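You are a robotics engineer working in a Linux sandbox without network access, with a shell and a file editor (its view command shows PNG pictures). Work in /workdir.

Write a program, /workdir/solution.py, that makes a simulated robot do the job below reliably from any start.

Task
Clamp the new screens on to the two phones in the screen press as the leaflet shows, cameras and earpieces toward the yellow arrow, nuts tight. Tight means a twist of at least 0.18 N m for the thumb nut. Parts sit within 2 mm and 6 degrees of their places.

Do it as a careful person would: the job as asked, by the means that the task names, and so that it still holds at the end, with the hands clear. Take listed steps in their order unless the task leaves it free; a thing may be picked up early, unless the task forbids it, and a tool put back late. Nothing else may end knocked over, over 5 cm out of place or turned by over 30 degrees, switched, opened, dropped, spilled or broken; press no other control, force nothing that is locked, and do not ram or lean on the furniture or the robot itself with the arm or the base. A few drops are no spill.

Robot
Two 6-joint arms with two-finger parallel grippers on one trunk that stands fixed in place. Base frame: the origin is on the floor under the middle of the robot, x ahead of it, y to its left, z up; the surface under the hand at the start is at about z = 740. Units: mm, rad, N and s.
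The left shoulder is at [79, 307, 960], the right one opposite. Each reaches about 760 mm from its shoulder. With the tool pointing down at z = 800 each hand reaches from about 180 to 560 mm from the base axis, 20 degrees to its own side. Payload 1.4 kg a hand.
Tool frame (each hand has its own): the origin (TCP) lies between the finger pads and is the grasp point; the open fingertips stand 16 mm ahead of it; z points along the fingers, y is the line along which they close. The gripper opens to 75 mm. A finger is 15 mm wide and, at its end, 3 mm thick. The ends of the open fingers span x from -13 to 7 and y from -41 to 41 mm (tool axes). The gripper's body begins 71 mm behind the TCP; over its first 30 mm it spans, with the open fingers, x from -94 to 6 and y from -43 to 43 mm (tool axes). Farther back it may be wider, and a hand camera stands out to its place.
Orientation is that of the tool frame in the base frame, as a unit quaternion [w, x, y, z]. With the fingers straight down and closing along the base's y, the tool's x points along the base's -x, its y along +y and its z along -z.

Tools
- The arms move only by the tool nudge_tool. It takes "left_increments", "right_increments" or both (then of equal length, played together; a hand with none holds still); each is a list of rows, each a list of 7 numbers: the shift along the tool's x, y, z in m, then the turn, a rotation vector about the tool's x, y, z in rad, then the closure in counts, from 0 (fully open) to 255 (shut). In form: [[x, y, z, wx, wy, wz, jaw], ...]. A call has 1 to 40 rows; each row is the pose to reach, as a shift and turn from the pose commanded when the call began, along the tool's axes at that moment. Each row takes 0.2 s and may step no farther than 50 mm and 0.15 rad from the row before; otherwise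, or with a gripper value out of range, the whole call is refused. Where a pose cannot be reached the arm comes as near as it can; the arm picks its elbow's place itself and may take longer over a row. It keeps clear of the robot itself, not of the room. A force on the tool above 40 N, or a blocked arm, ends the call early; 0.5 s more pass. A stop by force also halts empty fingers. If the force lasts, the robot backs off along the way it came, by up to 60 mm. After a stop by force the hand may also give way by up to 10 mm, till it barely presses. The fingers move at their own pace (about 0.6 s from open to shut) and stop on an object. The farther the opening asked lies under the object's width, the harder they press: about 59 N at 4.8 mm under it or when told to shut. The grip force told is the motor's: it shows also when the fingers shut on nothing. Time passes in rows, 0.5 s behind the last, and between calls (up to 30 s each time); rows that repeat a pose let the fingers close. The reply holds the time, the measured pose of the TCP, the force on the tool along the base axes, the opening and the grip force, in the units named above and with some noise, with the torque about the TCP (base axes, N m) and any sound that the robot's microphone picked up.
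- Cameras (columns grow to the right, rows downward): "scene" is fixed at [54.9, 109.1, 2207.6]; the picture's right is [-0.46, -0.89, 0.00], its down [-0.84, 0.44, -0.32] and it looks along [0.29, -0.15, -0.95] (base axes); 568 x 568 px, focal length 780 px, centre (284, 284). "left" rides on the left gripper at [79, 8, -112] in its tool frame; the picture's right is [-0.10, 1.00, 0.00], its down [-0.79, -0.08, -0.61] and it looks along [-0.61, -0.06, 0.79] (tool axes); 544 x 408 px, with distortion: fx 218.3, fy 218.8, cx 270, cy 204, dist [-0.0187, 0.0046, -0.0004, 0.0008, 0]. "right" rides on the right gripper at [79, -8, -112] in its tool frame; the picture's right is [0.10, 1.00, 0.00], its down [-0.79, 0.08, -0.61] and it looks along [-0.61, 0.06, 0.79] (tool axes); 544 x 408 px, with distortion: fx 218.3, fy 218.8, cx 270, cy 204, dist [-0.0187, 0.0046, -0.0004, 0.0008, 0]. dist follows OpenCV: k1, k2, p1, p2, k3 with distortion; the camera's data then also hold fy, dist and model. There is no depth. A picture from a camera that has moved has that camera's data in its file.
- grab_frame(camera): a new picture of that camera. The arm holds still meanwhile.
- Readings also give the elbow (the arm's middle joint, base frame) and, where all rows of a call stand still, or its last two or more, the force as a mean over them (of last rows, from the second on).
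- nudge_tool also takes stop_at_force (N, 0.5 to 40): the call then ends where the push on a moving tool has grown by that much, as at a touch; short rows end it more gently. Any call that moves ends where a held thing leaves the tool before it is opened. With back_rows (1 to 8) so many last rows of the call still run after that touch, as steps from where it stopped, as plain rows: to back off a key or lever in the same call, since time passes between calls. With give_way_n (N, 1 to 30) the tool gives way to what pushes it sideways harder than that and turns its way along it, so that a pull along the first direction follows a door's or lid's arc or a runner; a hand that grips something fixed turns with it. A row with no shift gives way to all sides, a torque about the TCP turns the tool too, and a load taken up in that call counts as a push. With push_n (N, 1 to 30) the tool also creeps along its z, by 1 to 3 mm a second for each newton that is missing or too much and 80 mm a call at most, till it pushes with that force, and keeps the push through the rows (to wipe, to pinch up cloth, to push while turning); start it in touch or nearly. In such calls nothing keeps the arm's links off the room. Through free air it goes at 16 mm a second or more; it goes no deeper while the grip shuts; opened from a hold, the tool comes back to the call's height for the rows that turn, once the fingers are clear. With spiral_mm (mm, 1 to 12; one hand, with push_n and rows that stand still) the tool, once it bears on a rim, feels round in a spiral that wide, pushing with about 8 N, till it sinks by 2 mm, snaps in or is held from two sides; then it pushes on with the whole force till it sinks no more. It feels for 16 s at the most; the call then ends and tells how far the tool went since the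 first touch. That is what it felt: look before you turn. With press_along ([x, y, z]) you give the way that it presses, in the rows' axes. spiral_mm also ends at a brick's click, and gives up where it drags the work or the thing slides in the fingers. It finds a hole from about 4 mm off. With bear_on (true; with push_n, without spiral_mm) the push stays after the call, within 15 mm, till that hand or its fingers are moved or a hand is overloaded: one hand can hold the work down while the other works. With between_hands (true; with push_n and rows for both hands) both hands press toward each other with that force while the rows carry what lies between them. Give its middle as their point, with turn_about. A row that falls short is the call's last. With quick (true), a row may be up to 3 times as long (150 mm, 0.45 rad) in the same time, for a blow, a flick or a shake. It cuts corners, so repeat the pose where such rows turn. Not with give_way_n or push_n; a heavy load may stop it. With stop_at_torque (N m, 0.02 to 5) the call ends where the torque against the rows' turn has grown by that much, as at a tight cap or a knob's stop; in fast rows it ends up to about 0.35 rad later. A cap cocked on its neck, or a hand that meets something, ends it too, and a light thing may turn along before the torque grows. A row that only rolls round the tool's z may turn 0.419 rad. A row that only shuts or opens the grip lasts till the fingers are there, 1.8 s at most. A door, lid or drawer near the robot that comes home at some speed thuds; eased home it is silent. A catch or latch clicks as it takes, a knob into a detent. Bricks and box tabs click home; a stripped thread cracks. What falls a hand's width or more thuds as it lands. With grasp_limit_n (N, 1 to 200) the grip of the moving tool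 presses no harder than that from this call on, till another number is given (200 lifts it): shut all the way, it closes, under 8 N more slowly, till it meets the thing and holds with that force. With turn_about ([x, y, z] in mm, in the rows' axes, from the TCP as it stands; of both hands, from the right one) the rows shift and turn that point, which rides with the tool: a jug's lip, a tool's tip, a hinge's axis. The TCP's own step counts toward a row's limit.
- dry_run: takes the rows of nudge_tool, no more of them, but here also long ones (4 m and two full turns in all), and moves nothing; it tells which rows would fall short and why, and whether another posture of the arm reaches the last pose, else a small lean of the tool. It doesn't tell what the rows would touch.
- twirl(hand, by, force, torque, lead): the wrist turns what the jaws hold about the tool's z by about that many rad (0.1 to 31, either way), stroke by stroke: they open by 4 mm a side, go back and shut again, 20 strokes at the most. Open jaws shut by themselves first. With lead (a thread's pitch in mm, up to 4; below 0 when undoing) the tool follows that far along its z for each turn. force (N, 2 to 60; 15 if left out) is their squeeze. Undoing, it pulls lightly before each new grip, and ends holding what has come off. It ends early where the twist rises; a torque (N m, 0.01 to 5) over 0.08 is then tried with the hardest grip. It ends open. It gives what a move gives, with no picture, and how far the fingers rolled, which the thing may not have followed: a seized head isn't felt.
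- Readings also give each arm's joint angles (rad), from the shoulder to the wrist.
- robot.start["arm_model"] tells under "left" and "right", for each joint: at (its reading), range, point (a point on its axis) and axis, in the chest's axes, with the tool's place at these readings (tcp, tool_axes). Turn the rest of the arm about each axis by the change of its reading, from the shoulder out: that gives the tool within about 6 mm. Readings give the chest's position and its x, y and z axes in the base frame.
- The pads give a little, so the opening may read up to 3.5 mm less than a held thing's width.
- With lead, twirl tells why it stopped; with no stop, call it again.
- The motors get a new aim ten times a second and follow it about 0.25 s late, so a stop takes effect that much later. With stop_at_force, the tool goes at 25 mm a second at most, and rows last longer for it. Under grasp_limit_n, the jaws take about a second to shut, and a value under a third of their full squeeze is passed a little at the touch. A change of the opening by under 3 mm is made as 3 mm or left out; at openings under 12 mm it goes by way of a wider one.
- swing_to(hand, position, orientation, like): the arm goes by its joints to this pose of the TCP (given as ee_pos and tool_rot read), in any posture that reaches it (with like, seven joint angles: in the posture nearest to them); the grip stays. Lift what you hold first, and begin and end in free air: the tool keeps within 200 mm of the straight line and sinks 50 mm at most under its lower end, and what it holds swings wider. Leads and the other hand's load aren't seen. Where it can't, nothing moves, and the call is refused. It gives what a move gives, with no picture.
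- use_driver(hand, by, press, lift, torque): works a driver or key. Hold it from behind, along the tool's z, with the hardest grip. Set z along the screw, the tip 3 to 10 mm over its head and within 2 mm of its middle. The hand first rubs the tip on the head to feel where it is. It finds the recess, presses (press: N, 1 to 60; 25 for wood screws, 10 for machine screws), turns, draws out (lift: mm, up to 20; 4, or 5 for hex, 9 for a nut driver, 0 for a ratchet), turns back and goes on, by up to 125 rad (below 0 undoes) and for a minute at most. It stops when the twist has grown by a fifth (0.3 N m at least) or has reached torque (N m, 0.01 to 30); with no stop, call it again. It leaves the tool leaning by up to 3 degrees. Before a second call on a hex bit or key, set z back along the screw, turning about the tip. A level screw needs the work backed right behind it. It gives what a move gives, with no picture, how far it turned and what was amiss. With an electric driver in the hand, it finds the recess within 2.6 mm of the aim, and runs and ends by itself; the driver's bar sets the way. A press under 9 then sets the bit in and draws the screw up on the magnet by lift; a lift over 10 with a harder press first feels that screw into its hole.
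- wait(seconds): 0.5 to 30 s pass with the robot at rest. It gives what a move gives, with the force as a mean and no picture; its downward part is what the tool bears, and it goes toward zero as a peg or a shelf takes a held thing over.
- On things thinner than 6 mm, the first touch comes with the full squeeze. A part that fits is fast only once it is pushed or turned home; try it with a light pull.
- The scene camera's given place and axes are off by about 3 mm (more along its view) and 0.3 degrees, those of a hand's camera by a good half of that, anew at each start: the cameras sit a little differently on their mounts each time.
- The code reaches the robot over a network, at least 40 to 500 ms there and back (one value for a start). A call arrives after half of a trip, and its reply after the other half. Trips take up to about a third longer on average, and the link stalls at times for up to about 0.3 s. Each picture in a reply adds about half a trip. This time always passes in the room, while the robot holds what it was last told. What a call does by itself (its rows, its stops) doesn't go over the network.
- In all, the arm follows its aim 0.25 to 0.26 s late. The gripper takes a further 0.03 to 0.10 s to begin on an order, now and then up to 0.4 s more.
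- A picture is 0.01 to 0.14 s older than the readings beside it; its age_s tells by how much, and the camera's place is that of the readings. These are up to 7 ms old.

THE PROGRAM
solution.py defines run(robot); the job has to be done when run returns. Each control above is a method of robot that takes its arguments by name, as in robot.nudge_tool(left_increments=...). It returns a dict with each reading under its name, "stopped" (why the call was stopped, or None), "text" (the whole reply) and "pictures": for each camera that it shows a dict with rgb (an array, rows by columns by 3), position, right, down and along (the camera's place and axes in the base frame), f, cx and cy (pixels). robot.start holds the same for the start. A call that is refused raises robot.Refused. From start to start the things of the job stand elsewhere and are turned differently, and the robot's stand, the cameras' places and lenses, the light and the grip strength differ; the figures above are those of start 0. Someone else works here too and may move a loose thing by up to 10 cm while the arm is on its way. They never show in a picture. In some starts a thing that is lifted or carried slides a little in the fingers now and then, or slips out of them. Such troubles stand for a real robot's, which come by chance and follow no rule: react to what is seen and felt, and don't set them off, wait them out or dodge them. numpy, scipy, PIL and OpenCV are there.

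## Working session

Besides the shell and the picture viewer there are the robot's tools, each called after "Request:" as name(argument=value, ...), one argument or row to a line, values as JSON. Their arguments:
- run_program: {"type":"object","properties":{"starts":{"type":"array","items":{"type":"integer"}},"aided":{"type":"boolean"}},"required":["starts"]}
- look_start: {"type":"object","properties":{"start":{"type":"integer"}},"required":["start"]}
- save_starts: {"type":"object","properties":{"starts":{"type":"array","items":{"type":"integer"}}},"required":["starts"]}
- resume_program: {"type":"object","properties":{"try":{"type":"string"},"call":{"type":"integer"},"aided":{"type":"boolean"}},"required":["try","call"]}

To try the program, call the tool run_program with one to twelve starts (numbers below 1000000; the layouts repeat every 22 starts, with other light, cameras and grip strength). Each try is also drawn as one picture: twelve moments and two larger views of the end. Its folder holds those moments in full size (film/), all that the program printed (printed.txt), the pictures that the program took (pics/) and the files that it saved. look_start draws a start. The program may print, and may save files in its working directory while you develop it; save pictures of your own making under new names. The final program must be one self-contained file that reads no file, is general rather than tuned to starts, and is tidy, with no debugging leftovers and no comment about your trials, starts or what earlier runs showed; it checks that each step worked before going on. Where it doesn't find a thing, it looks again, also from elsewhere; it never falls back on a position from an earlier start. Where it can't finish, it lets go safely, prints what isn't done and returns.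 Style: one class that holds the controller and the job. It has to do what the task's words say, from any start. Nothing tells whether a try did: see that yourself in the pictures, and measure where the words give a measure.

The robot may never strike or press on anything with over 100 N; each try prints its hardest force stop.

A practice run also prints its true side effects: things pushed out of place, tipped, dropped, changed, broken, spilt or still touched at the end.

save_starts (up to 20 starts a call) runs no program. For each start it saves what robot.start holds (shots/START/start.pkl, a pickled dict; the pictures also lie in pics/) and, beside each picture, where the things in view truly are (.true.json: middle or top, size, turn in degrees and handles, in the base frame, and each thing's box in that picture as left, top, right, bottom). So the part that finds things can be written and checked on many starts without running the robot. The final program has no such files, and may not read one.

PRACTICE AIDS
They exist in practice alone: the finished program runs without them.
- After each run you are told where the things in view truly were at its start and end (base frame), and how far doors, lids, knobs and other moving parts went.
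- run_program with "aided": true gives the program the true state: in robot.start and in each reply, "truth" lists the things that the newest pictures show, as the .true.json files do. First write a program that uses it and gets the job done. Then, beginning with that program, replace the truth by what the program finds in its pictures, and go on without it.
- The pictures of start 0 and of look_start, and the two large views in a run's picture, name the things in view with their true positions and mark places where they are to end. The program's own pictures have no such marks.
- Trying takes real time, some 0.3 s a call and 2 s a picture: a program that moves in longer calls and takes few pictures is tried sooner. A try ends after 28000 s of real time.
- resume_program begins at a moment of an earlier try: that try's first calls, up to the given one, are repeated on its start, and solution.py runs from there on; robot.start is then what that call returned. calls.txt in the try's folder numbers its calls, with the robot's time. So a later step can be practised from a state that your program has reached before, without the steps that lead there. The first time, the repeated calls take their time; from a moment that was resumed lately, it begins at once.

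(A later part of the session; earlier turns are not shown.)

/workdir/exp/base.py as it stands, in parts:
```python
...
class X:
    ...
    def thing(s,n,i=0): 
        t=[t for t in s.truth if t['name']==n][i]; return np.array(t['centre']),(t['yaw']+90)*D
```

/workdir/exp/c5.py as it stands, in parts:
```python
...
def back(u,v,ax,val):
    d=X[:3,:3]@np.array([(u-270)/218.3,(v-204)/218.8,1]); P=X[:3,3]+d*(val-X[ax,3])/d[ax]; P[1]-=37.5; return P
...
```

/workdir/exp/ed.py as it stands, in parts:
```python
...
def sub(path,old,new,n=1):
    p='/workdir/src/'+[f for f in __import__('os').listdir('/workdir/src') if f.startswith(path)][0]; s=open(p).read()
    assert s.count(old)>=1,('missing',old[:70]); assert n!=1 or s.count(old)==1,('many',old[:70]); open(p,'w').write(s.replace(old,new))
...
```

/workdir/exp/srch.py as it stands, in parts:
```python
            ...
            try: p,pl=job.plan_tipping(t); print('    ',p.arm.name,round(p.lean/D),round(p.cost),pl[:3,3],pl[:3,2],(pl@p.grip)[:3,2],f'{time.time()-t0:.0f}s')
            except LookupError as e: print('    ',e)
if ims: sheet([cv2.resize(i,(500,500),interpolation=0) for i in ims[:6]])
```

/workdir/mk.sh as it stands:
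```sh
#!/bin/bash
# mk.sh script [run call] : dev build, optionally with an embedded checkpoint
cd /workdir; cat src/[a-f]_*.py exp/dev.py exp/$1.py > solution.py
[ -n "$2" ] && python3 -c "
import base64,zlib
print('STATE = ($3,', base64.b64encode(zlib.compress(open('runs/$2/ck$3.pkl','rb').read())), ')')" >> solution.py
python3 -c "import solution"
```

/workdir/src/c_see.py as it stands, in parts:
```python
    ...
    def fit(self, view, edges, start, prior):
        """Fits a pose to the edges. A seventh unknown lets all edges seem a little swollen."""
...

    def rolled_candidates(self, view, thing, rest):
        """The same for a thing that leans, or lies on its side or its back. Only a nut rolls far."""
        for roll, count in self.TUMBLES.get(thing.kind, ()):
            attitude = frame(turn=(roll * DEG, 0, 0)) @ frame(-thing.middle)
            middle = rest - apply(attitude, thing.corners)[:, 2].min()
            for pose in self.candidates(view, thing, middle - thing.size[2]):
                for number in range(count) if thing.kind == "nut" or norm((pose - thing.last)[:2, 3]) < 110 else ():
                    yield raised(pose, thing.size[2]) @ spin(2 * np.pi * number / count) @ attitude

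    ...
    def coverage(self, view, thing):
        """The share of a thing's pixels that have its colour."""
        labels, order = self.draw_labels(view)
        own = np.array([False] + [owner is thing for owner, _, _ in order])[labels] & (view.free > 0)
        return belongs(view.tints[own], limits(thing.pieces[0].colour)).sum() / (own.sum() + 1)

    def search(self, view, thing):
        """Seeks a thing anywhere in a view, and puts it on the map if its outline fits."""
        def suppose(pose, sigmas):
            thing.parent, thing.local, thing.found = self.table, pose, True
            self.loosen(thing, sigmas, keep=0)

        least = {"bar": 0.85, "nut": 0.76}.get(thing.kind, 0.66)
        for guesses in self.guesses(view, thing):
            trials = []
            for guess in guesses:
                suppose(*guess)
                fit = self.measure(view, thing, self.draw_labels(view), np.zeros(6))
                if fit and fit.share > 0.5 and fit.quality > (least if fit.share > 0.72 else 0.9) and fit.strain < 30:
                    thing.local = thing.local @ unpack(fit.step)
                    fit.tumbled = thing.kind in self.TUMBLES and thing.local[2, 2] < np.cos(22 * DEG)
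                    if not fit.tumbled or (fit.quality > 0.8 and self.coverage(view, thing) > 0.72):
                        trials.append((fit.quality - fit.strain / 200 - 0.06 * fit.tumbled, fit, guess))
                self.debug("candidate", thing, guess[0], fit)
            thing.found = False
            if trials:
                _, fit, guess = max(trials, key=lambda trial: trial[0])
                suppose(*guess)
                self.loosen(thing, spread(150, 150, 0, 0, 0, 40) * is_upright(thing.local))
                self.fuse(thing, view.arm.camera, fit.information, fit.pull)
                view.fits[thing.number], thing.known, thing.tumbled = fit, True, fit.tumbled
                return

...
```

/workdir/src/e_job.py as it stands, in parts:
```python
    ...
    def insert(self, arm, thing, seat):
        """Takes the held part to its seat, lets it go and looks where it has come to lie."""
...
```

```bash
cd /workdir && cat src/e_job.py
```

```text
    # Finding the parts.

    def seek(self, view, things):
        """Seeks the things in a view. The table, and so the room up to the wall on the right, reaches a little past each."""
        for thing in things:
            if not thing.found and (view.fits or thing is self.press):
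                self.search(view, thing)
                if thing.found and thing is self.black_screen:
                    expected = 0 if thing.last is None else heading(thing.last)
                    if self.earpiece_ahead(view, thing) + 0.25 * np.cos(heading(thing.local) - expected) < 0:
                        self.turn_round(thing)
            if thing.found:
                margin = 280 if thing is self.press else 30
                self.wall = min(self.wall, apply(self.pose(thing), thing.pieces[0].points)[:, 1].min() - margin)

    def survey(self, things, near=None):
        """Looks over the table, from more and more places, till these things are on the map."""
        right, left = self.arms
        stations = [(arm, x, y, z, 0, lean * DEG)
                    for arm, y, z in ((right, -260, 1000), (left, 130, 1000), (right, -430, 970), (right, -100, 970),
                                      (left, 300, 970), (left, 40, 950))
                    for x, lean in ((390, 5), (260, 0), (510, 22))]
        stations += [(arm, 250, y, 890, 0, -0.2) for arm, y in ((right, -480), (right, -120), (left, 120))]
        if near is not None:
            stations.sort(key=lambda station: norm(station[1:3] - near[:2] + (250 * station[5], 0)))
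            arm = min(self.arms, key=lambda arm: norm(arm.shoulder - near) + 60 * arm.parked)
            stations[:0] = [(arm, max(near[0] + 25, 260), near[1], z, yaw, 0) for z, yaw in ((890, 0), (870, 0.7), (870, -0.7))]
        for arm, x, y, z, yaw, lean in stations:
            if all(thing.found for thing in things) and (near is not None or all(a.surveyed for a in self.arms)):
                break
            pose = self.within_reach(arm, hand_pose((x, max(y, self.wall + 100), z), yaw, lean))
            if self.leeway(arm, pose) < 0:
                continue
            self.use(arm)
            arm.jaw = 0
            self.travel(arm, pose)
            view = self.take_view(arm)
            self.fit_fingers(view)
            self.track(view)
            self.seek(view, things)
            arm.surveyed = True
        return all(thing.found for thing in things)

    def turn_round(self, thing):
        """Swaps the ends of a thing's frame."""
        change = np.eye(len(self.cov))
        change[thing.states, thing.states] = adjoint(spin(np.pi))
        thing.local, self.cov = thing.local @ spin(np.pi), change @ self.cov @ change.T

    def earpiece_ahead(self, view, screen):
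        """How much more clearly the earpiece slot shows at a screen's front end than at its back."""
        pose = self.relate(screen, view.arm.camera)[0]
        marks = []
        for end in (1, -1):
            slot, beside = (project(view.picture, apply(pose, lattice((51, y, 2.7), (54, y + 8, 2.7), 0.5) * (end, end, 1)))
                            for y in (-6, -21))
            if not sample(view.free, np.r_[slot, beside], cv2.INTER_NEAREST).all():
                return 0.0
            marks.append(np.log((sample(view.light, slot).mean() + 0.003) / (sample(view.light, beside).mean() + 0.003)))
        self.debug("earpiece", marks)
        return (marks[0] - marks[1]) * (1 if screen.name == "black screen" else -1)

    # Planning a grip.

    @staticmethod
    def jaw_gap(thing, grip):
        return min(np.ptp(thing.pieces[0].corners @ grip[:3, 1]) + 14, 75)

    def grip_pose(self, thing, yaw, lean, back=0.0):
        """The tool in a part's frame, with the fingers' lowest corner at the height that suits the part."""
        centre = np.clip(lean / (40 * DEG), -1, 1) * 4
        on_riser = thing.parent is self.table and abs(thing.local[2, 3] - RISER) < 1.5
        height = max(self.TIP_HEIGHT[thing.kind], -1 if on_riser else 0.3) + (7 - abs(centre)) * np.sin(abs(lean))
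        return spin(yaw) @ hand_pose((-back, 0, height), 0, lean) @ frame((-centre, 0, -16))

    def clearance(self, tool, thing, opening):
        """The room that the open hand has at this pose, apart from the thing that it handles.
        A nut is so small that the camera's line of sight to it needs room as well."""
        fingers, body = apply(raised(tool, 6), self.finger_points(opening)), apply(tool, BODY_POINTS)
        if thing.kind == "nut":
            sights = [np.linspace(apply(tool, (0, 0, 14)) + (0, 0, 9), apply(raised(tool, up), CAMERA), 30) for up in (0, 45)]
            fingers = np.vstack([fingers, *sights])
        points, margins = np.r_[fingers, body], np.r_[np.zeros(len(fingers)), np.full(len(body), 6)]
        room = body[:, 2].min() - self.pose(self.table)[2, 3] - 3
        for other in self.things:
            if other.found and other is not thing:
                local = apply(inv(self.pose(other)), points)
                near = (np.abs(local[:, :2]) < other.size[:2] / 2 + 27).all(1) & (local[:, 2] < POST_TOP + 12)
                for piece in other.pieces if near.any() else ():
                    low, high = (*piece.outline.min(0), piece.bottom), (*piece.outline.max(0), piece.top)
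                    room = min(room, (box_distance(local[near], low, high) - margins[near]).min())
        return room

    def platform_room(self, arm, tool, opening, *more_points):
        """The room that the hand has as it comes down past the platform, both truly and by the readings."""
        def room(pose):
            return box_distance(np.maximum(apply(pose, points), (-np.inf, -np.inf, PLATFORM[0, 2])), *PLATFORM).min() - self.berth

        points = np.vstack([self.finger_points(opening), BODY_POINTS, *more_points])
        true = room(tool)
        return true if true > 25 else min(true, room(forward(arm.shoulder, self.aim(arm, tool))[0]))

    def overhang(self, tool, pose, thing):
        """How far the hand stands out behind a far part, where the leaflet may be leaning."""
        edge = max(apply(pose, thing.pieces[0].points)[:, 0].max() + 12, self.pose(self.press)[0, 3] + 140)
        body = apply(tool, BODY_POINTS)
        return (body[:, 0] - edge - 0.5 * (body[:, 2] - self.pose(self.table)[2, 3])).max()

    def stance_cost(self, arm, thing, pose, grip, lift):
        """What speaks against gripping the part like this at this pose, and lifting it; infinite if it can't be."""
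        tool = pose @ grip
        leeway = self.leeway(arm, tool)
        leeway = leeway if leeway < 0 else min(leeway, self.leeway(arm, raised(tool, lift)))
        if leeway < 0.02 or self.overhang(tool, pose, thing) > 0:
            return np.inf
        gap = self.jaw_gap(thing, grip)
        room = min(self.clearance(tool, thing, gap), self.platform_room(arm, tool, gap, SIGHT_LINE))
        stretch = max(0.85 + STRAIGHT - self.posture(arm, tool)[2], 0)
        tried = sum(norm(pack(inv(stance) @ tool)[3:]) < 8 * DEG for stance in thing.stances)
        outside = max(self.wall - apply(tool, BODY_POINTS)[:, 1].min(), 0)
        cost = 80 * max(0.12 - leeway, 0) + 3 * max(5 - room, 0) + 35 * stretch + 4 * tried**2 + outside
        return cost if room > 1 else np.inf

    def plan(self, thing, start, goal, lift=15.0, rough=False):
        """The best arm and grip that take a part from start to goal in one go, or None.
        For a nut that need only get there roughly, the hand may lean farther."""
        is_round, keyed = thing.kind == "nut", thing.kind in ("phone", "screen")
        yaws = np.arange(0, 360, 180 if not is_round else 4 if rough else 12) * DEG
        leans = [*range(-25, self.MOST_LEAN[thing.kind] + 1, 5), *(range(38, 57) if rough and is_round else ())]
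        options = itertools.product(leans, (0,) if is_round else (0, 10, -10, 20, -20))
        best = SimpleNamespace(cost=np.inf)
        options = [(abs(lean - 4) + 2 * max(lean - 42, 0) + abs(back), lean * DEG, back) for lean, back in options]
        for base, lean, back in sorted(options):
            grips = [self.grip_pose(thing, yaw, lean, back) for yaw in yaws]
            for arm in self.arms if base < best.cost else ():
                costs = np.array([self.stance_cost(arm, thing, start, grip, 15) for grip in grips], float)[:, None]
                if np.isfinite(costs).any():
                    costs = base + costs + [self.stance_cost(arm, thing, goal, grip, lift) for grip in grips]
                    costs[~np.eye(len(yaws), dtype=bool) & keyed] = np.inf
                    i, j = np.unravel_index(costs.argmin(), costs.shape)
                    if costs[i, j] < best.cost:
                        best = SimpleNamespace(cost=costs[i, j], arm=arm, grip=grips[i], lean=lean,
                                               turn=spin(yaws[j] - yaws[i]))
        return best if best.cost < np.inf else None

    def fits_at(self, thing, pose):
        """Whether a thing at this pose would lie clear of the others."""
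        half = thing.size * (0.5, 0.5, 0)
        points = apply(pose, lattice(-half, half, 8))
        return all(box_distance(apply(inv(self.pose(other)), points)[:, :2], -other.size[:2] / 2, other.size[:2] / 2).min() > 8
                   for other in self.things if other.found and other is not thing)

    def plan_relay(self, thing, goal, lift, limit):
        """The plan that takes a part to a vacated place from which its goal costs less than limit, and that place."""
        start, table = self.pose(thing), self.pose(self.table)
        for yaws in ((0,),) if thing.kind == "nut" else ((0, 180), (25, -25, 155, 205), (60, -60, 120, -120), (90, -90)):
            best = (np.inf, None, None)
            for spot, yaw in itertools.product(self.spots, yaws):
                pose = table @ spot @ spin(yaw * DEG)
                on_riser = spot[2, 3] > RISER / 2
                if (on_riser and (not thing.rest or yaw % 180)) or not self.fits_at(thing, pose):
                    continue
                second = self.plan(thing, pose, goal, lift)
                first = second and second.cost < limit and self.plan(thing, start, pose, rough=True)
                if first:
                    cost = first.cost + 2 * second.cost + 60 * (thing.kind == "screen" and not on_riser)
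                    best = min(best, (cost, first, spot @ spin(yaw * DEG) @ first.turn), key=lambda entry: entry[0])
            if best[1]:
                return best[1:]
        return None

    def plan_tipping(self, thing):
        """The plan for gripping a part that has fallen over, and a pose at a vacated place from which it drops
        the right way up. One on its back gets on to its side first."""
        start, table, is_round = self.pose(thing), self.pose(self.table), thing.kind == "nut"
        tilt, middle = np.arccos(start[2, 2]) / DEG, apply(start, thing.middle)
        along = np.arctan2(start[1, 2], start[0, 2]) if is_round else heading(start)
        yaws = along + np.arange(0, 360, 30 if is_round and tilt > 135 else 180) * DEG
        turns = [*(min(tilt, 90) - np.array([0, 9, 17])), 0] if is_round else [min(tilt, 45) if tilt < 135 else 72]
        grips = []
        for arm, yaw, lean in itertools.product(self.arms, yaws, range(-45, 46, 9)):
            tool = hand_pose(middle, yaw, lean * DEG) @ frame((0, 0, -10))
            fingers = apply(tool, self.finger_points(25))
            tool = raised(tool, max(apply(start, thing.corners)[:, 2].min() + 1 - fingers[:, 2].min(), 0))
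            grip = inv(start) @ tool
            cost = self.stance_cost(arm, thing, start, grip, 15) + abs(lean - 4) / 3
            grips.append(SimpleNamespace(cost=cost, arm=arm, grip=grip, lean=lean * DEG, axis=spin(yaw)[:3, int(is_round)]))
        best = (np.inf, None, None)
        for turn, plan, way in itertools.product(turns, sorted(grips, key=lambda plan: plan.cost), (1, -1)):
            tipped = frame(turn=plan.axis * way * turn * DEG) @ frame(-middle) @ start
            lowest = apply(tipped, np.r_[thing.corners, apply(plan.grip, self.finger_points(25))])[:, 2].min()
            base = plan.cost + 2 * (turns[0] - turn)
            for spot, yaw in itertools.product(self.spots, np.arange(0, 360, 30) * DEG):
                if base < best[0] and tipped[2, 2] > start[2, 2] - 0.01 and spot[2, 3] < RISER / 2:
                    place = frame(spot[:3, 3] - (0, 0, lowest), (0, 0, yaw)) @ tipped
                    away = 1 + place[0, 2]
                    cost = base + 10 * away * is_round + self.stance_cost(plan.arm, thing, table @ place, plan.grip, 30)
                    cost += abs(norm(place[:2, 3] - plan.arm.shoulder[:2]) - 400) / 10
                    if cost < best[0] and self.fits_at(thing, table @ place):
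                        best = (cost, plan, place)
        if best[1] is None:
            self.lose(thing)
            raise RuntimeError(f"the {thing.name} has fallen over where neither hand can get at it")
        return best[1:]

    def plan_drag(self, thing):
        """The arm, tool pose and shift that draw a thing to where it can be gripped."""
        start = self.pose(thing)
        for angle, length in itertools.product(np.array([0, 30, -30, 180, 90, -90]) * DEG, (50, 70, 30)):
            shift = frame((length * np.cos(angle), length * np.sin(angle), 0))
            short = blend(start, shift @ start, 0.8)
            if not self.fits_at(thing, shift @ start) or not self.plan(thing, short, short, rough=True):
                continue
            best = SimpleNamespace(merit=-np.inf)
            for along, lean, yaw, arm in itertools.product((0, 0.2, -0.2), range(-25, 31, 5), (90, -90), self.arms):
                top = apply(start, thing.size * (along, 0, 1))
                tool = hand_pose(top, heading(start) + yaw * DEG, lean * DEG) @ frame((-7 * np.sign(lean), 0, -16))
                way = [raised(tool, 30), *[blend(tool, shift @ tool, share) for share in np.linspace(0, 1, 7)]]
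                if min(self.leeway(arm, pose) for pose in way) > 0.05:
                    room = min(self.platform_room(arm, tool, 75), *[self.clearance(pose, thing, 75) - 2 for pose in way])
                    merit = min(room, 8) - 20 * abs(along) - abs(lean) / 10
                    if room > 1 and merit > best.merit:
                        best = SimpleNamespace(merit=merit, arm=arm, grip=inv(start) @ tool, shift=shift)
            if best.merit > -np.inf:
                return best
        raise LookupError(f"neither hand can get at the {thing.name}")

    # Handling a part.

    def lose(self, thing):
        thing.found, thing.known, thing.last = False, False, self.relate(thing, self.table)[0]

    def sight(self, arm, thing):
        """Looks at a thing that is about to be gripped, and takes it off the map if it has gone."""
        view = self.look(arm, *[self.press] * (thing.parent is self.press), thing)
        if thing.number not in view.fits:
            self.lose(thing)
            raise RuntimeError(f"the {thing.name} is not where it was")
        return view

    def pick(self, thing, plan):
        def goal():
            return self.pose(thing) @ plan.grip

        arm = plan.arm
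        self.use(arm)
        narrow = int(255 * (1 - self.jaw_gap(thing, plan.grip) / 75))
        arm.jaw = 0 if self.platform_room(arm, goal(), 75) > 3 else narrow
        thing.stances.append(goal())
        self.travel(arm, raised(goal(), 45))
        view = self.sight(arm, thing)
        if thing.kind == "screen" and self.earpiece_ahead(view, thing) < -0.25:
            self.turn_round(thing)
            raise RuntimeError("the earpiece is at the other end")
        arm.jaw = narrow
        tolerance = spread(2 if thing.kind == "nut" else 4, 1.5, 0.8, 0.8, 2.5, 2)
        self.servo(arm, arm.tool, goal, tolerance * (1.5 if thing.tumbled else 1), lambda: self.sight(arm, thing), give=3.5)
        self.set_jaws(arm, 0, grasp_limit_n=self.SQUEEZE[thing.kind])
        if not self.grips(arm, thing):
            raise RuntimeError(f"the fingers missed the {thing.name}")
        self.hold(arm, thing)
        self.look(arm, thing)

    def hold(self, arm, thing):
        """Hangs a thing on the tool in the map; the fingers have centred it between them."""
        thing.home = self.relate(thing, self.table)[0]
        if abs(thing.home[2, 3] - thing.rest) < 1 and thing.home[2, 2] > np.cos(DEG):
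            self.spots.append(thing.home)
        self.attach(thing, arm.tool)
        arm.held = thing
        if thing.kind != "nut" and not thing.tumbled:
            across = thing.local[1, :2]
            thing.local = thing.local @ spin(-np.arctan(across[0] / across[1]))
        thing.local[1, 3] -= apply(thing.local, thing.middle)[1]
        self.loosen(thing, spread(0.7, 0.7, 0.2, 0.4, 0.3, 0.5))

    def let_go(self, arm, parent, place):
        """Opens the fingers just over a pose on the table or the press, and draws the hand away."""
        thing, arm.held = arm.held, None
        self.attach(thing, parent)
        self.settle(thing, place, spread(99, 99, 1.2, 0.7, 0.7, 999))
        self.set_jaws(arm, self.opening(arm) + 15)
        tool = self.pose(arm.tool)
        if thing.tumbled:
            self.lose(thing)
        self.glide(arm, self.within_reach(arm, tool @ frame((0, 0, -45)) if thing.tumbled else raised(tool, 45)))

    def set_down(self, arm, place):
        """Lays the held thing at a pose on the table. A nut that has tipped in the fingers is left to right itself."""
        def goal():
            tip = pack(inv(gripped) @ thing.local)[3:] * (thing.kind == "nut" or thing.tumbled)
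            return self.pose(self.table) @ raised(place, 1 + 8 * norm(tip)) @ frame(turn=tip)

        thing, gripped = arm.held, arm.held.local
        self.travel(arm, raised(goal(), 14) @ inv(thing.local))
        self.look(arm, thing)
        try:
            self.servo(arm, thing, goal, spread(3, 3, 2, 3, 3, 3), lambda: self.look(arm, thing))
        except RuntimeError:
            if self.pose(thing)[2, 3] > goal()[2, 3] + 20 or not self.grips(arm, thing):
                raise
        self.let_go(arm, self.table, place)

    def settle(self, thing, place, sigmas):
        """Tells the map that a thing has come to rest at this pose on its parent; a nut may be turned any way."""
        information = np.diag(sigmas**-2)
        if thing.kind == "nut":
            place = place @ spin(heading(inv(place) @ thing.local))
        self.loosen(thing, spread(0.7, 0.7, 2.5, 2, 2, 0.7))
        self.fuse(thing, thing.parent, information, information @ pack(inv(thing.local) @ place))

    def drag(self, thing, plan):
        """Presses the fingertips on a thing and draws it over the table."""
        def goal():
            return raised(self.pose(thing) @ plan.grip, 2)

        arm = plan.arm
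        self.use(arm)
        arm.jaw = 0
        self.travel(arm, raised(plan.shift @ goal(), 40))
        self.sight(arm, thing)
        self.glide(arm, raised(goal(), 15))
        self.servo(arm, arm.tool, goal, spread(3, 5, 2, 1, 4, 4), lambda: self.look(arm, thing))
        shares = np.r_[np.zeros(5), eased(norm(plan.shift[:3, 3]) / 4)]
        path = [self.aim(arm, raised(blend(goal(), plan.shift @ goal(), share), -2)) for share in shares]
        down = np.outer(np.minimum(np.arange(len(path)) * 1.3, 5), (0, 0, -1))
        self.drive(arm, path, down + np.outer(shares, plan.shift[:3, 3] / norm(plan.shift[:3, 3])))
        self.drive(arm, [arm.joints])
        self.glide(arm, self.within_reach(arm, raised(self.pose(arm.tool), 45)))
        self.lose(thing)
        thing.last = plan.shift @ thing.last

    def misfit(self, thing, seat):
        """How far a part is shifted and turned from a pose in the press."""
        return pack(inv(seat) @ self.relate(thing, self.press)[0])

    def watch(self, arm):
        """Looks at the press and at the part in the hand."""
        view = self.look(arm, self.press, arm.held)
        if arm.held.number not in view.fits and (arm.held is not self.black_screen or not self.sees_press(view)):
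            raise RuntimeError(f"the {arm.held.name} has shifted in the fingers")
        return view

    def centre(self, arm, place, tolerance, straight=0.0):
        """Brings the held part to a pose in the press, which may lie straight mm deep in a pocket."""
        def observe():
            self.watch(arm)
            if straight and self.misfit(arm.held, place)[2] > 0.6 * straight:
                raise RuntimeError(f"the {arm.held.name} has caught on the mould")

        self.servo(arm, arm.held, lambda: self.pose(self.press) @ place, tolerance, observe, straight)

    def carrying(self, arm, place):
        """The tool's pose at which the held part has a pose in the press."""
        return self.pose(self.press) @ place @ inv(arm.held.local)

    def engage(self, arm, mouth, tolerance):
        """Lines the held part up over its posts and lowers it a little; if it sits on their tips, tries round about."""
        thing = arm.held
        for x, y in ((0, 0), (0, 0), (1.5, 0), (-1.5, 0), (0, 1.3), (0, -1.3), (2.8, 0), (-2.8, 0)):
            place = frame((x, y, 0)) @ mouth
            self.centre(arm, raised(place, 4), tolerance)
            self.glide(arm, self.carrying(arm, raised(place, -4)), 1.3)
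            self.watch(arm)
            self.debug("sunk", thing, mouth)
            miss = self.misfit(thing, place)
            if miss[2] + abs(miss[4]) * thing.size[0] / 2 < -0.8 and np.abs(miss[:2]).max() < 2.2:
                return
        raise RuntimeError(f"the {thing.name} does not go in")

    def lower(self, arm, seat):
        """Slides the held part down the posts, and works it to and fro where it catches."""
        thing, stuck = arm.held, False
        for number in range(14):
            before = self.misfit(thing, seat)[2]
            depth = min(before + stuck, 5 if stuck else 13 if before > 34 else 40)
            heights = np.linspace(before + 1.5 * stuck, before - depth, 19 if stuck else 13)
            path = [self.aim(arm, self.carrying(arm, raised(seat, height))) for height in heights]
            sway = np.sin(np.arange(len(path)) * np.pi / 3) * (4.5 if stuck else 1.2 * (depth < 14))
            way = apply(spin((1 + number // 2 * 0.5) * np.pi / 2), self.pose(self.press)[:3, 0])
            self.drive(arm, path, np.outer(sway, way) - (0, 0, 1))
            self.watch(arm)
            self.debug("lowered", thing, seat)
            after = self.misfit(thing, seat)[2]
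            if after < (4 if stuck else 1.5):
                return
            stuck = before - after < max(depth - 3, 1.5)
        raise RuntimeError(f"the {thing.name} is stuck")

    def slide_on(self, arm, seat):
        """Puts the held mould or bar over its posts."""
        mouth = raised(seat, POST_TOP - seat[2, 3])
        self.travel(arm, self.carrying(arm, raised(mouth, 14)))
        self.watch(arm)
        self.engage(arm, mouth, spread(0.8, 0.7, 3, 1.5, 1, 0.35))
        self.lower(arm, seat)
        self.drive(arm, [arm.joints])

    def set_on(self, arm, seat):
        """Puts the held nut over its post, and lowers it on to the thread."""
        mouth = raised(seat, POST_TOP - seat[2, 3])
        self.travel(arm, self.carrying(arm, raised(mouth, 14)))
        self.watch(arm)
        self.engage(arm, mouth, spread(0.7, 0.7, 3, 2, 2, 30))
        self.glide(arm, self.carrying(arm, seat), 1.3, (0, 0, -1))
        self.watch(arm)
        self.debug("lowered", arm.held, seat)
        self.drive(arm, [arm.joints])

    def lay_in(self, arm, seat):
        """Brings the held part in between the posts, and centres it just over its seat in the mould."""
        thing = arm.held
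        mouth = raised(seat, BRACKET_TOP - seat[2, 3])
        gate = frame((0, np.sign(seat[1, 3]) * 85, -8)) @ mouth
        if self.relate(thing, self.press)[0][1, 3] / gate[1, 3] > 0.9:
            self.travel(arm, self.carrying(arm, gate))
        self.travel(arm, self.carrying(arm, raised(mouth, 12)))
        self.watch(arm)
        self.centre(arm, raised(mouth, 4), spread(1.3, 1.3, 3, 2, 1.5, 1))
        gap, straight = {"screen": (3.2, 0), "phone": (1.8, 11)}.get(thing.kind, (1.8, 0))
        self.centre(arm, raised(seat, gap), spread(0.6, 0.6, 1.8, 1.5, 1.2, 0.6), straight)
        self.debug("lowered", thing, seat)

    def insert(self, arm, thing, seat):
        """Takes the held part to its seat, lets it go and looks where it has come to lie."""
        method = {"mould": self.slide_on, "bar": self.slide_on, "nut": self.set_on}.get(thing.kind, self.lay_in)
        for tries_left in (2, 1, 0):
            try:
                method(arm, seat)
                break
            except RuntimeError as error:
                self.debug("HITCH", error)
                if not tries_left or not self.grips(arm, thing):
                    raise
        self.let_go(arm, self.press, seat)
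        self.sight(arm, thing)
        self.debug("seated", thing, seat)
```

```bash
cd /workdir && sed -i 's/except LookupError as e/except RuntimeError as e/' exp/srch.py && cat exp/ed.py && python3 - <<'E'
import sys; sys.path.insert(0,'exp')
from ed import *
sub('c','''        """The same for a thing that leans, or lies on its side or its back. Only a nut rolls far."""''','''        """The same for a thing that leans, or lies on its side or its back."""''')
sub('c','''                for number in range(count) if thing.kind == "nut" or norm((pose - thing.last)[:2, 3]) < 110 else ():''','''                for number in range(count) if self.may_tumble_to(thing, pose) else ():''')
sub('c','''    def rolled_candidates(''','''    @staticmethod
    def may_tumble_to(thing, pose):
        """Only a nut rolls far from where it was lost."""
        return thing.kind == "nut" or norm((pose - thing.last)[:2, 3]) < 110

    def rolled_candidates(''')
sub('c','''                    if not fit.tumbled or (fit.quality > 0.8 and self.coverage(view, thing) > 0.72):''','''                    if not fit.tumbled or (fit.quality > 0.8 and self.may_tumble_to(thing, thing.local)
                                           and self.coverage(view, thing) > 0.72):''')
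E
./mk.sh x5; grep -n "see" runs/034_start18*/dev.txt | awk '$1+0>0' | sed -n '1,0p'; ls runs | tail -12; awk '$1>=250 && $1<=275' runs/034_start18*/dev.txt | cut -c1-170 | head -40
```

```text
import re
def sub(path,old,new,n=1):
    p='/workdir/src/'+[f for f in __import__('os').listdir('/workdir/src') if f.startswith(path)][0]; s=open(p).read()
    assert s.count(old)>=1,('missing',old[:70]); assert n!=1 or s.count(old)==1,('many',old[:70]); open(p,'w').write(s.replace(old,new))
def method(path,name,new):
    p='/workdir/src/'+[f for f in __import__('os').listdir('/workdir/src') if f.startswith(path)][0]; s=open(p).read()
    m=re.search(r'^    def '+name+r'\(.*?(?=^    def |^    @|^    # |\Z)',s,re.S|re.M); assert m,name
    open(p,'w').write(s[:m.start()]+(new.strip('\n')+'\n\n' if new else '')+s[m.end():])
5:[7]       see  
033_start4
033_start6
033_start9
034_start11
034_start13
034_start15
034_start18
034_start19
034_start3
034_start4
034_start6
034_start9
```

```bash
cd /workdir && grep -E "^\[(25[0-9]|26[0-9]|27[0-5])\]" runs/034_start18/dev.txt | cut -c1-170 | head -30; python3 exp/srch.py 034_start18 261 263 265 267
```

```text
[250]       see pre:0.96/0 blumou:0.74/0 redmou:0.96/0 bar:0.98/0 pad:0.91/0 nut:0.77/0 [  6.5   4.8   9.7 129.6 -13.3 -32.4]
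[250] DOWN [333. -20.  12.]
[252]       drive r 76 want [  285   439  -789   888   702 -2313] miss [ 0  2 -2  4 -5 -3] sag [-2 -7 -1  0  3 -2]
[253]       see  [  6.5   4.8   9.7 129.6 -13.3 -32.4]
[254]       drive r 10 want [  0  24  20 -50   4   0] miss [ 1  0 -1  6 -7  5] sag [-2 -7 -1  0  3 -2]
[255]       see  [  6.5   4.8   9.7 129.6 -13.3 -32.4]
[255]    servo bar [ 0.3 -0.9  1.8 -0.6 -0.2  0. ] 0.9
[256]    jaws 24.6 24.6 0.0
[257]       drive r 6 want [-51 -57 -82 165  -7 -56] miss [ -1  -2   7 -11   4  -7] sag [-2 -7 -1 -2  5 -4]
[259]       drive r 46 want [  47   15 -387  226 -457 2575] miss [-1 -8  9 -8  3 -2] sag [-2 -7 -1 -2  5 -4]
[260]       see pre:0.90/0 bar:1.00/0 blumou:0.76/0 pad:0.95/0 redmou:0.89/0 
[260]   cand bar [490. 321.   0.] [0. 0. 1.] 1.00 0.54 2
[260]   cand bar [ 597.9 -374.3    9.6] [ 0.6 -0.1  0.8] 0.63 1.00 2
[260]   cand bar [ 593.1 -374.    15. ] [ 1.  -0.2  0. ] 0.62 0.77 7
[260]   cand bar [483.  296.9  20.6] [0.2 0.6 0.8] 1.00 0.68 1
[260]   cand bar [482.5 292.2  26. ] [0.3 1.  0. ] 1.00 0.74 6
[260] TROUBLE the bar has fallen over where neither hand can get at it
[261]       drive r 2 want [0 0 0 0 0 0] miss [ 0 -3  4 -2 -1  2] sag [-2 -7 -1 -2  5 -4]
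[262]       drive r 27 want [ -794   416  -618  -267   -12 -1494] miss [ 4 -9 -3 -9  0 -3] sag [-2 -7 -1 -2  5 -4]
[263]       see nut:0.93/1 nut:0.93/1 nut:0.98/0 nut:0.98/0 
[263]   cand bar [ 664.1 -253.     9.6] [-0.6  0.2  0.8] 0.81 0.66 2
[263]   cand bar [ 634.1 -366.7    9.6] [-0.6  0.1  0.8] 0.87 0.52 1
[263]   cand bar [ 655.1 -277.     9.6] [-0.6  0.2  0.8] 0.92 0.52 8
[263]   cand bar [ 640.1 -333.7    9.6] [-0.6  0.1  0.8] 1.00 0.52 2
[263]   cand bar [ 653.2 -256.5   15. ] [ 1.  -0.3  0. ] 0.87 0.75 1
[263]   cand bar [ 662.2 -229.5   15. ] [ 1.  -0.3  0. ] 0.75 0.68 3
[263]   cand bar [ 647.2 -280.5   15. ] [ 1.  -0.3  0. ] 1.00 0.74 2
[263]   cand bar [ 620.1 -383.    15. ] [ 1.  -0.2  0. ] 0.70 0.72 5
[263]   cand bar [ 655.1 -274.    20.6] [-0.6  0.2  0.8] 0.84 0.65 3
[263]   cand bar [ 631.1 -363.7   20.6] [-0.6  0.1  0.8] 0.90 0.53 1
263 bar False 28 1s 0.75,0.52,1.0,2,86 0.59,0.43,0.7,0,38 0.37,0.15,0.9,4,2
267 bar ([620.0, -396.0, -8.0], [0.8, -0.2, 0.6]) 39 2s 1.00,0.66,0.2,7,3 0.98,0.38,1.0,11,54 0.75,0.51,1.0,8,71
     the bar has fallen over where neither hand can get at it
```

```bash
cd /workdir && python3 exp/srch.py 034_start18 260; python3 exp/ov.py 034_start18:255,260
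```

```text
260 bar False 5 1s 0.54,0.17,1.0,2,5 0.44,0.29,1.0,22,40
```

View /workdir/v/a.png

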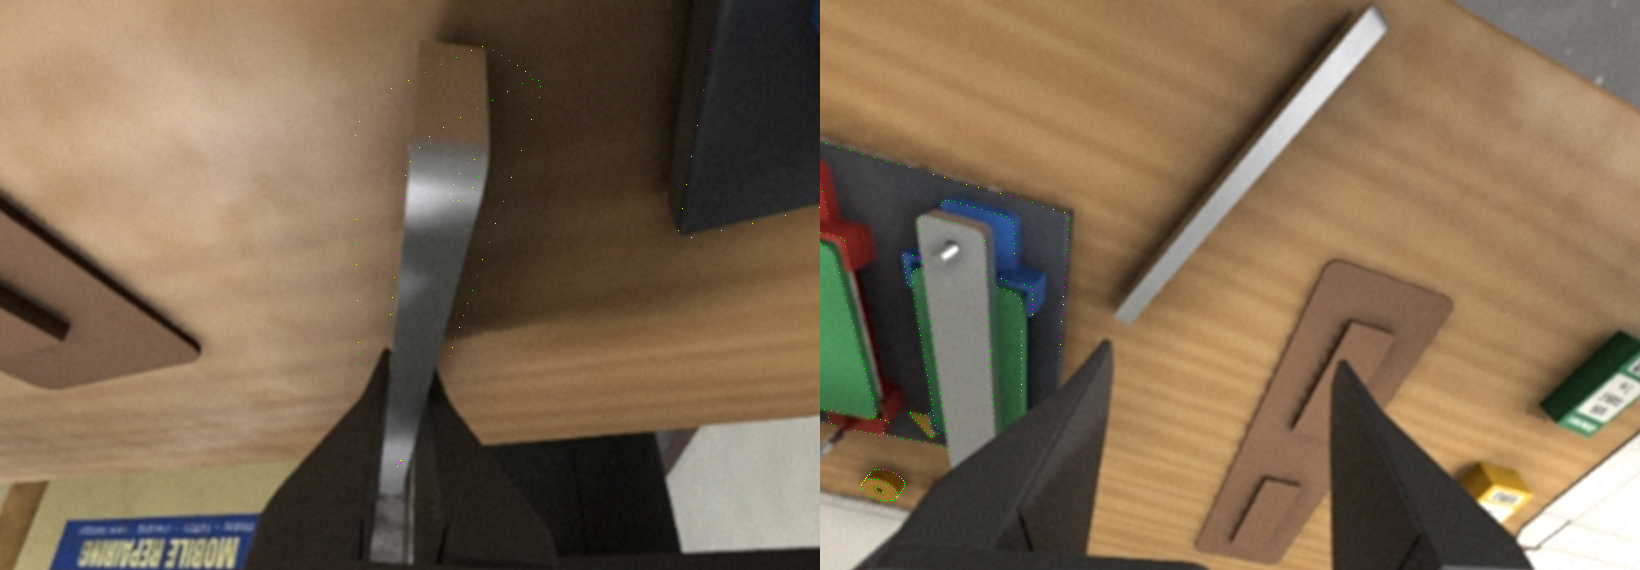

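```bash
cd /workdir && cat fk.sh mk.sh brief.sh && ./mk.sh x5 && (time python3 exp/t2.py 013 020 027) 2>&1 | tail -12
```

```text
#!/bin/bash
cd /workdir; L=${@:-$(seq 0 21)}; echo $L | tr ' ' '\n' | OMP_NUM_THREADS=1 xargs -P2 -I{} sh -c 'python3 -u exp/fake.py {} > /tmp/fk_{} 2>&1'; for i in $L; do cat /tmp/fk_$i; done | grep -v "^Both\|^Not in\|^Nuts that" | uniq | sed -E 's/ calls [0-9]+ rows [0-9]+//; s/ T[lr][0-9]+\/[0-9]{3}//g; :a; s/ [a-z]{2}:[rl]-?[0-9]+\/[1234]?[0-9]( |$)/\1/g; ta; s/>\([-0-9,]+\)/>/g' | cut -c1-250 | head -60
#!/bin/bash
# mk.sh script [run call] : dev build, optionally with an embedded checkpoint
cd /workdir; cat src/[a-f]_*.py exp/dev.py exp/$1.py > solution.py
[ -n "$2" ] && python3 -c "
import base64,zlib
print('STATE = ($3,', base64.b64encode(zlib.compress(open('runs/$2/ck$3.pkl','rb').read())), ')')" >> solution.py
python3 -c "import solution"
#!/bin/bash
for r in /workdir/runs/$1*; do echo $r; grep -E "^\[[0-9]+\] [A-Z]|Error" $r/dev.txt | python3 -c "
import sys,re
o=''
for l in sys.stdin:
    l=re.sub(r' F .*| cost.*','',l.strip()); w=l.split()
    if len(w)>1 and w[1]=='PICK': o+='\n'+l.replace('PICK ','')
    elif len(w)>1 and w[1] in('SUNK','LOWERED'): o+=' '+w[1][0]+re.findall(r'-?\d+\.\d*',l)[2]
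    elif len(w)>1 and w[1]=='SEATED': o+=' ='+','.join(re.findall(r'-?\d+\.\d*',l))
    else: o+=' | '+l[:150]
print(o[1:])"; done
027_start28 0 5 3 5 5 5  | abs (-2-2j) -0.3deg z 6 res 0.8 [] missing [] 4s
027_start29 0 5 5 5 5 3 3  | abs (2-1j) 0.7deg z -7 res 0.6 [] missing [] 5s
027_start30 0 5 4 5 4 3 3  | abs (3-1j) 1.2deg z -6 res 0.7 [('black screen', 3)] missing [] 5s
027_start34 0 5 5 5 5 5 5  | abs (-4-0j) -0.4deg z -1 res 0.7 [] missing [] 4s
027_start36 0 5 4 5 5 5 4 2 2 2  | abs (-3+0j) -0.9deg z -5 res 0.7 [] missing [] 4s
027_start38 0 4 5 5 5 5 3 3  | abs (-3-0j) -0.2deg z 9 res 0.9 [] missing [] 5s
027_start42 0 5 5 5 5 5 5 5  | abs (3-0j) 0.3deg z -14 res 0.7 [] missing [] 5s
027_start43 0 5 5 5 5 4  | abs (-1-1j) 0.2deg z 2 res 0.8 [] missing [] 4s

real	1m6.687s
user	1m7.095s
sys	0m0.544s
```

```bash
cd /workdir && (time timeout 570 ./fk.sh 12 5 8 14 21) 2>&1 | tail -30
```

```text
12 49s  ph:r5/128> sc:r0/146> DRAGl193[50.  0.]
5 160s  mo:r5/50 ph:r5/157> ph:r30/60> sc:r30/156> nu:r25/60> nu:r45/61> nu:r42/177>
8 119s  ph:r5/108> sc:r5/140> nu:r42/95> nu:r51/80>
14 115s  ph:r5/74> sc:r5/84> nu:r42/121> nu:r54/99>
21 80s  ph:r5/65> sc:r15/84> nu:l51/79> nu:l44/58> Tr35/90

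real	4m35.759s
user	8m40.384s
sys	0m0.192s
```

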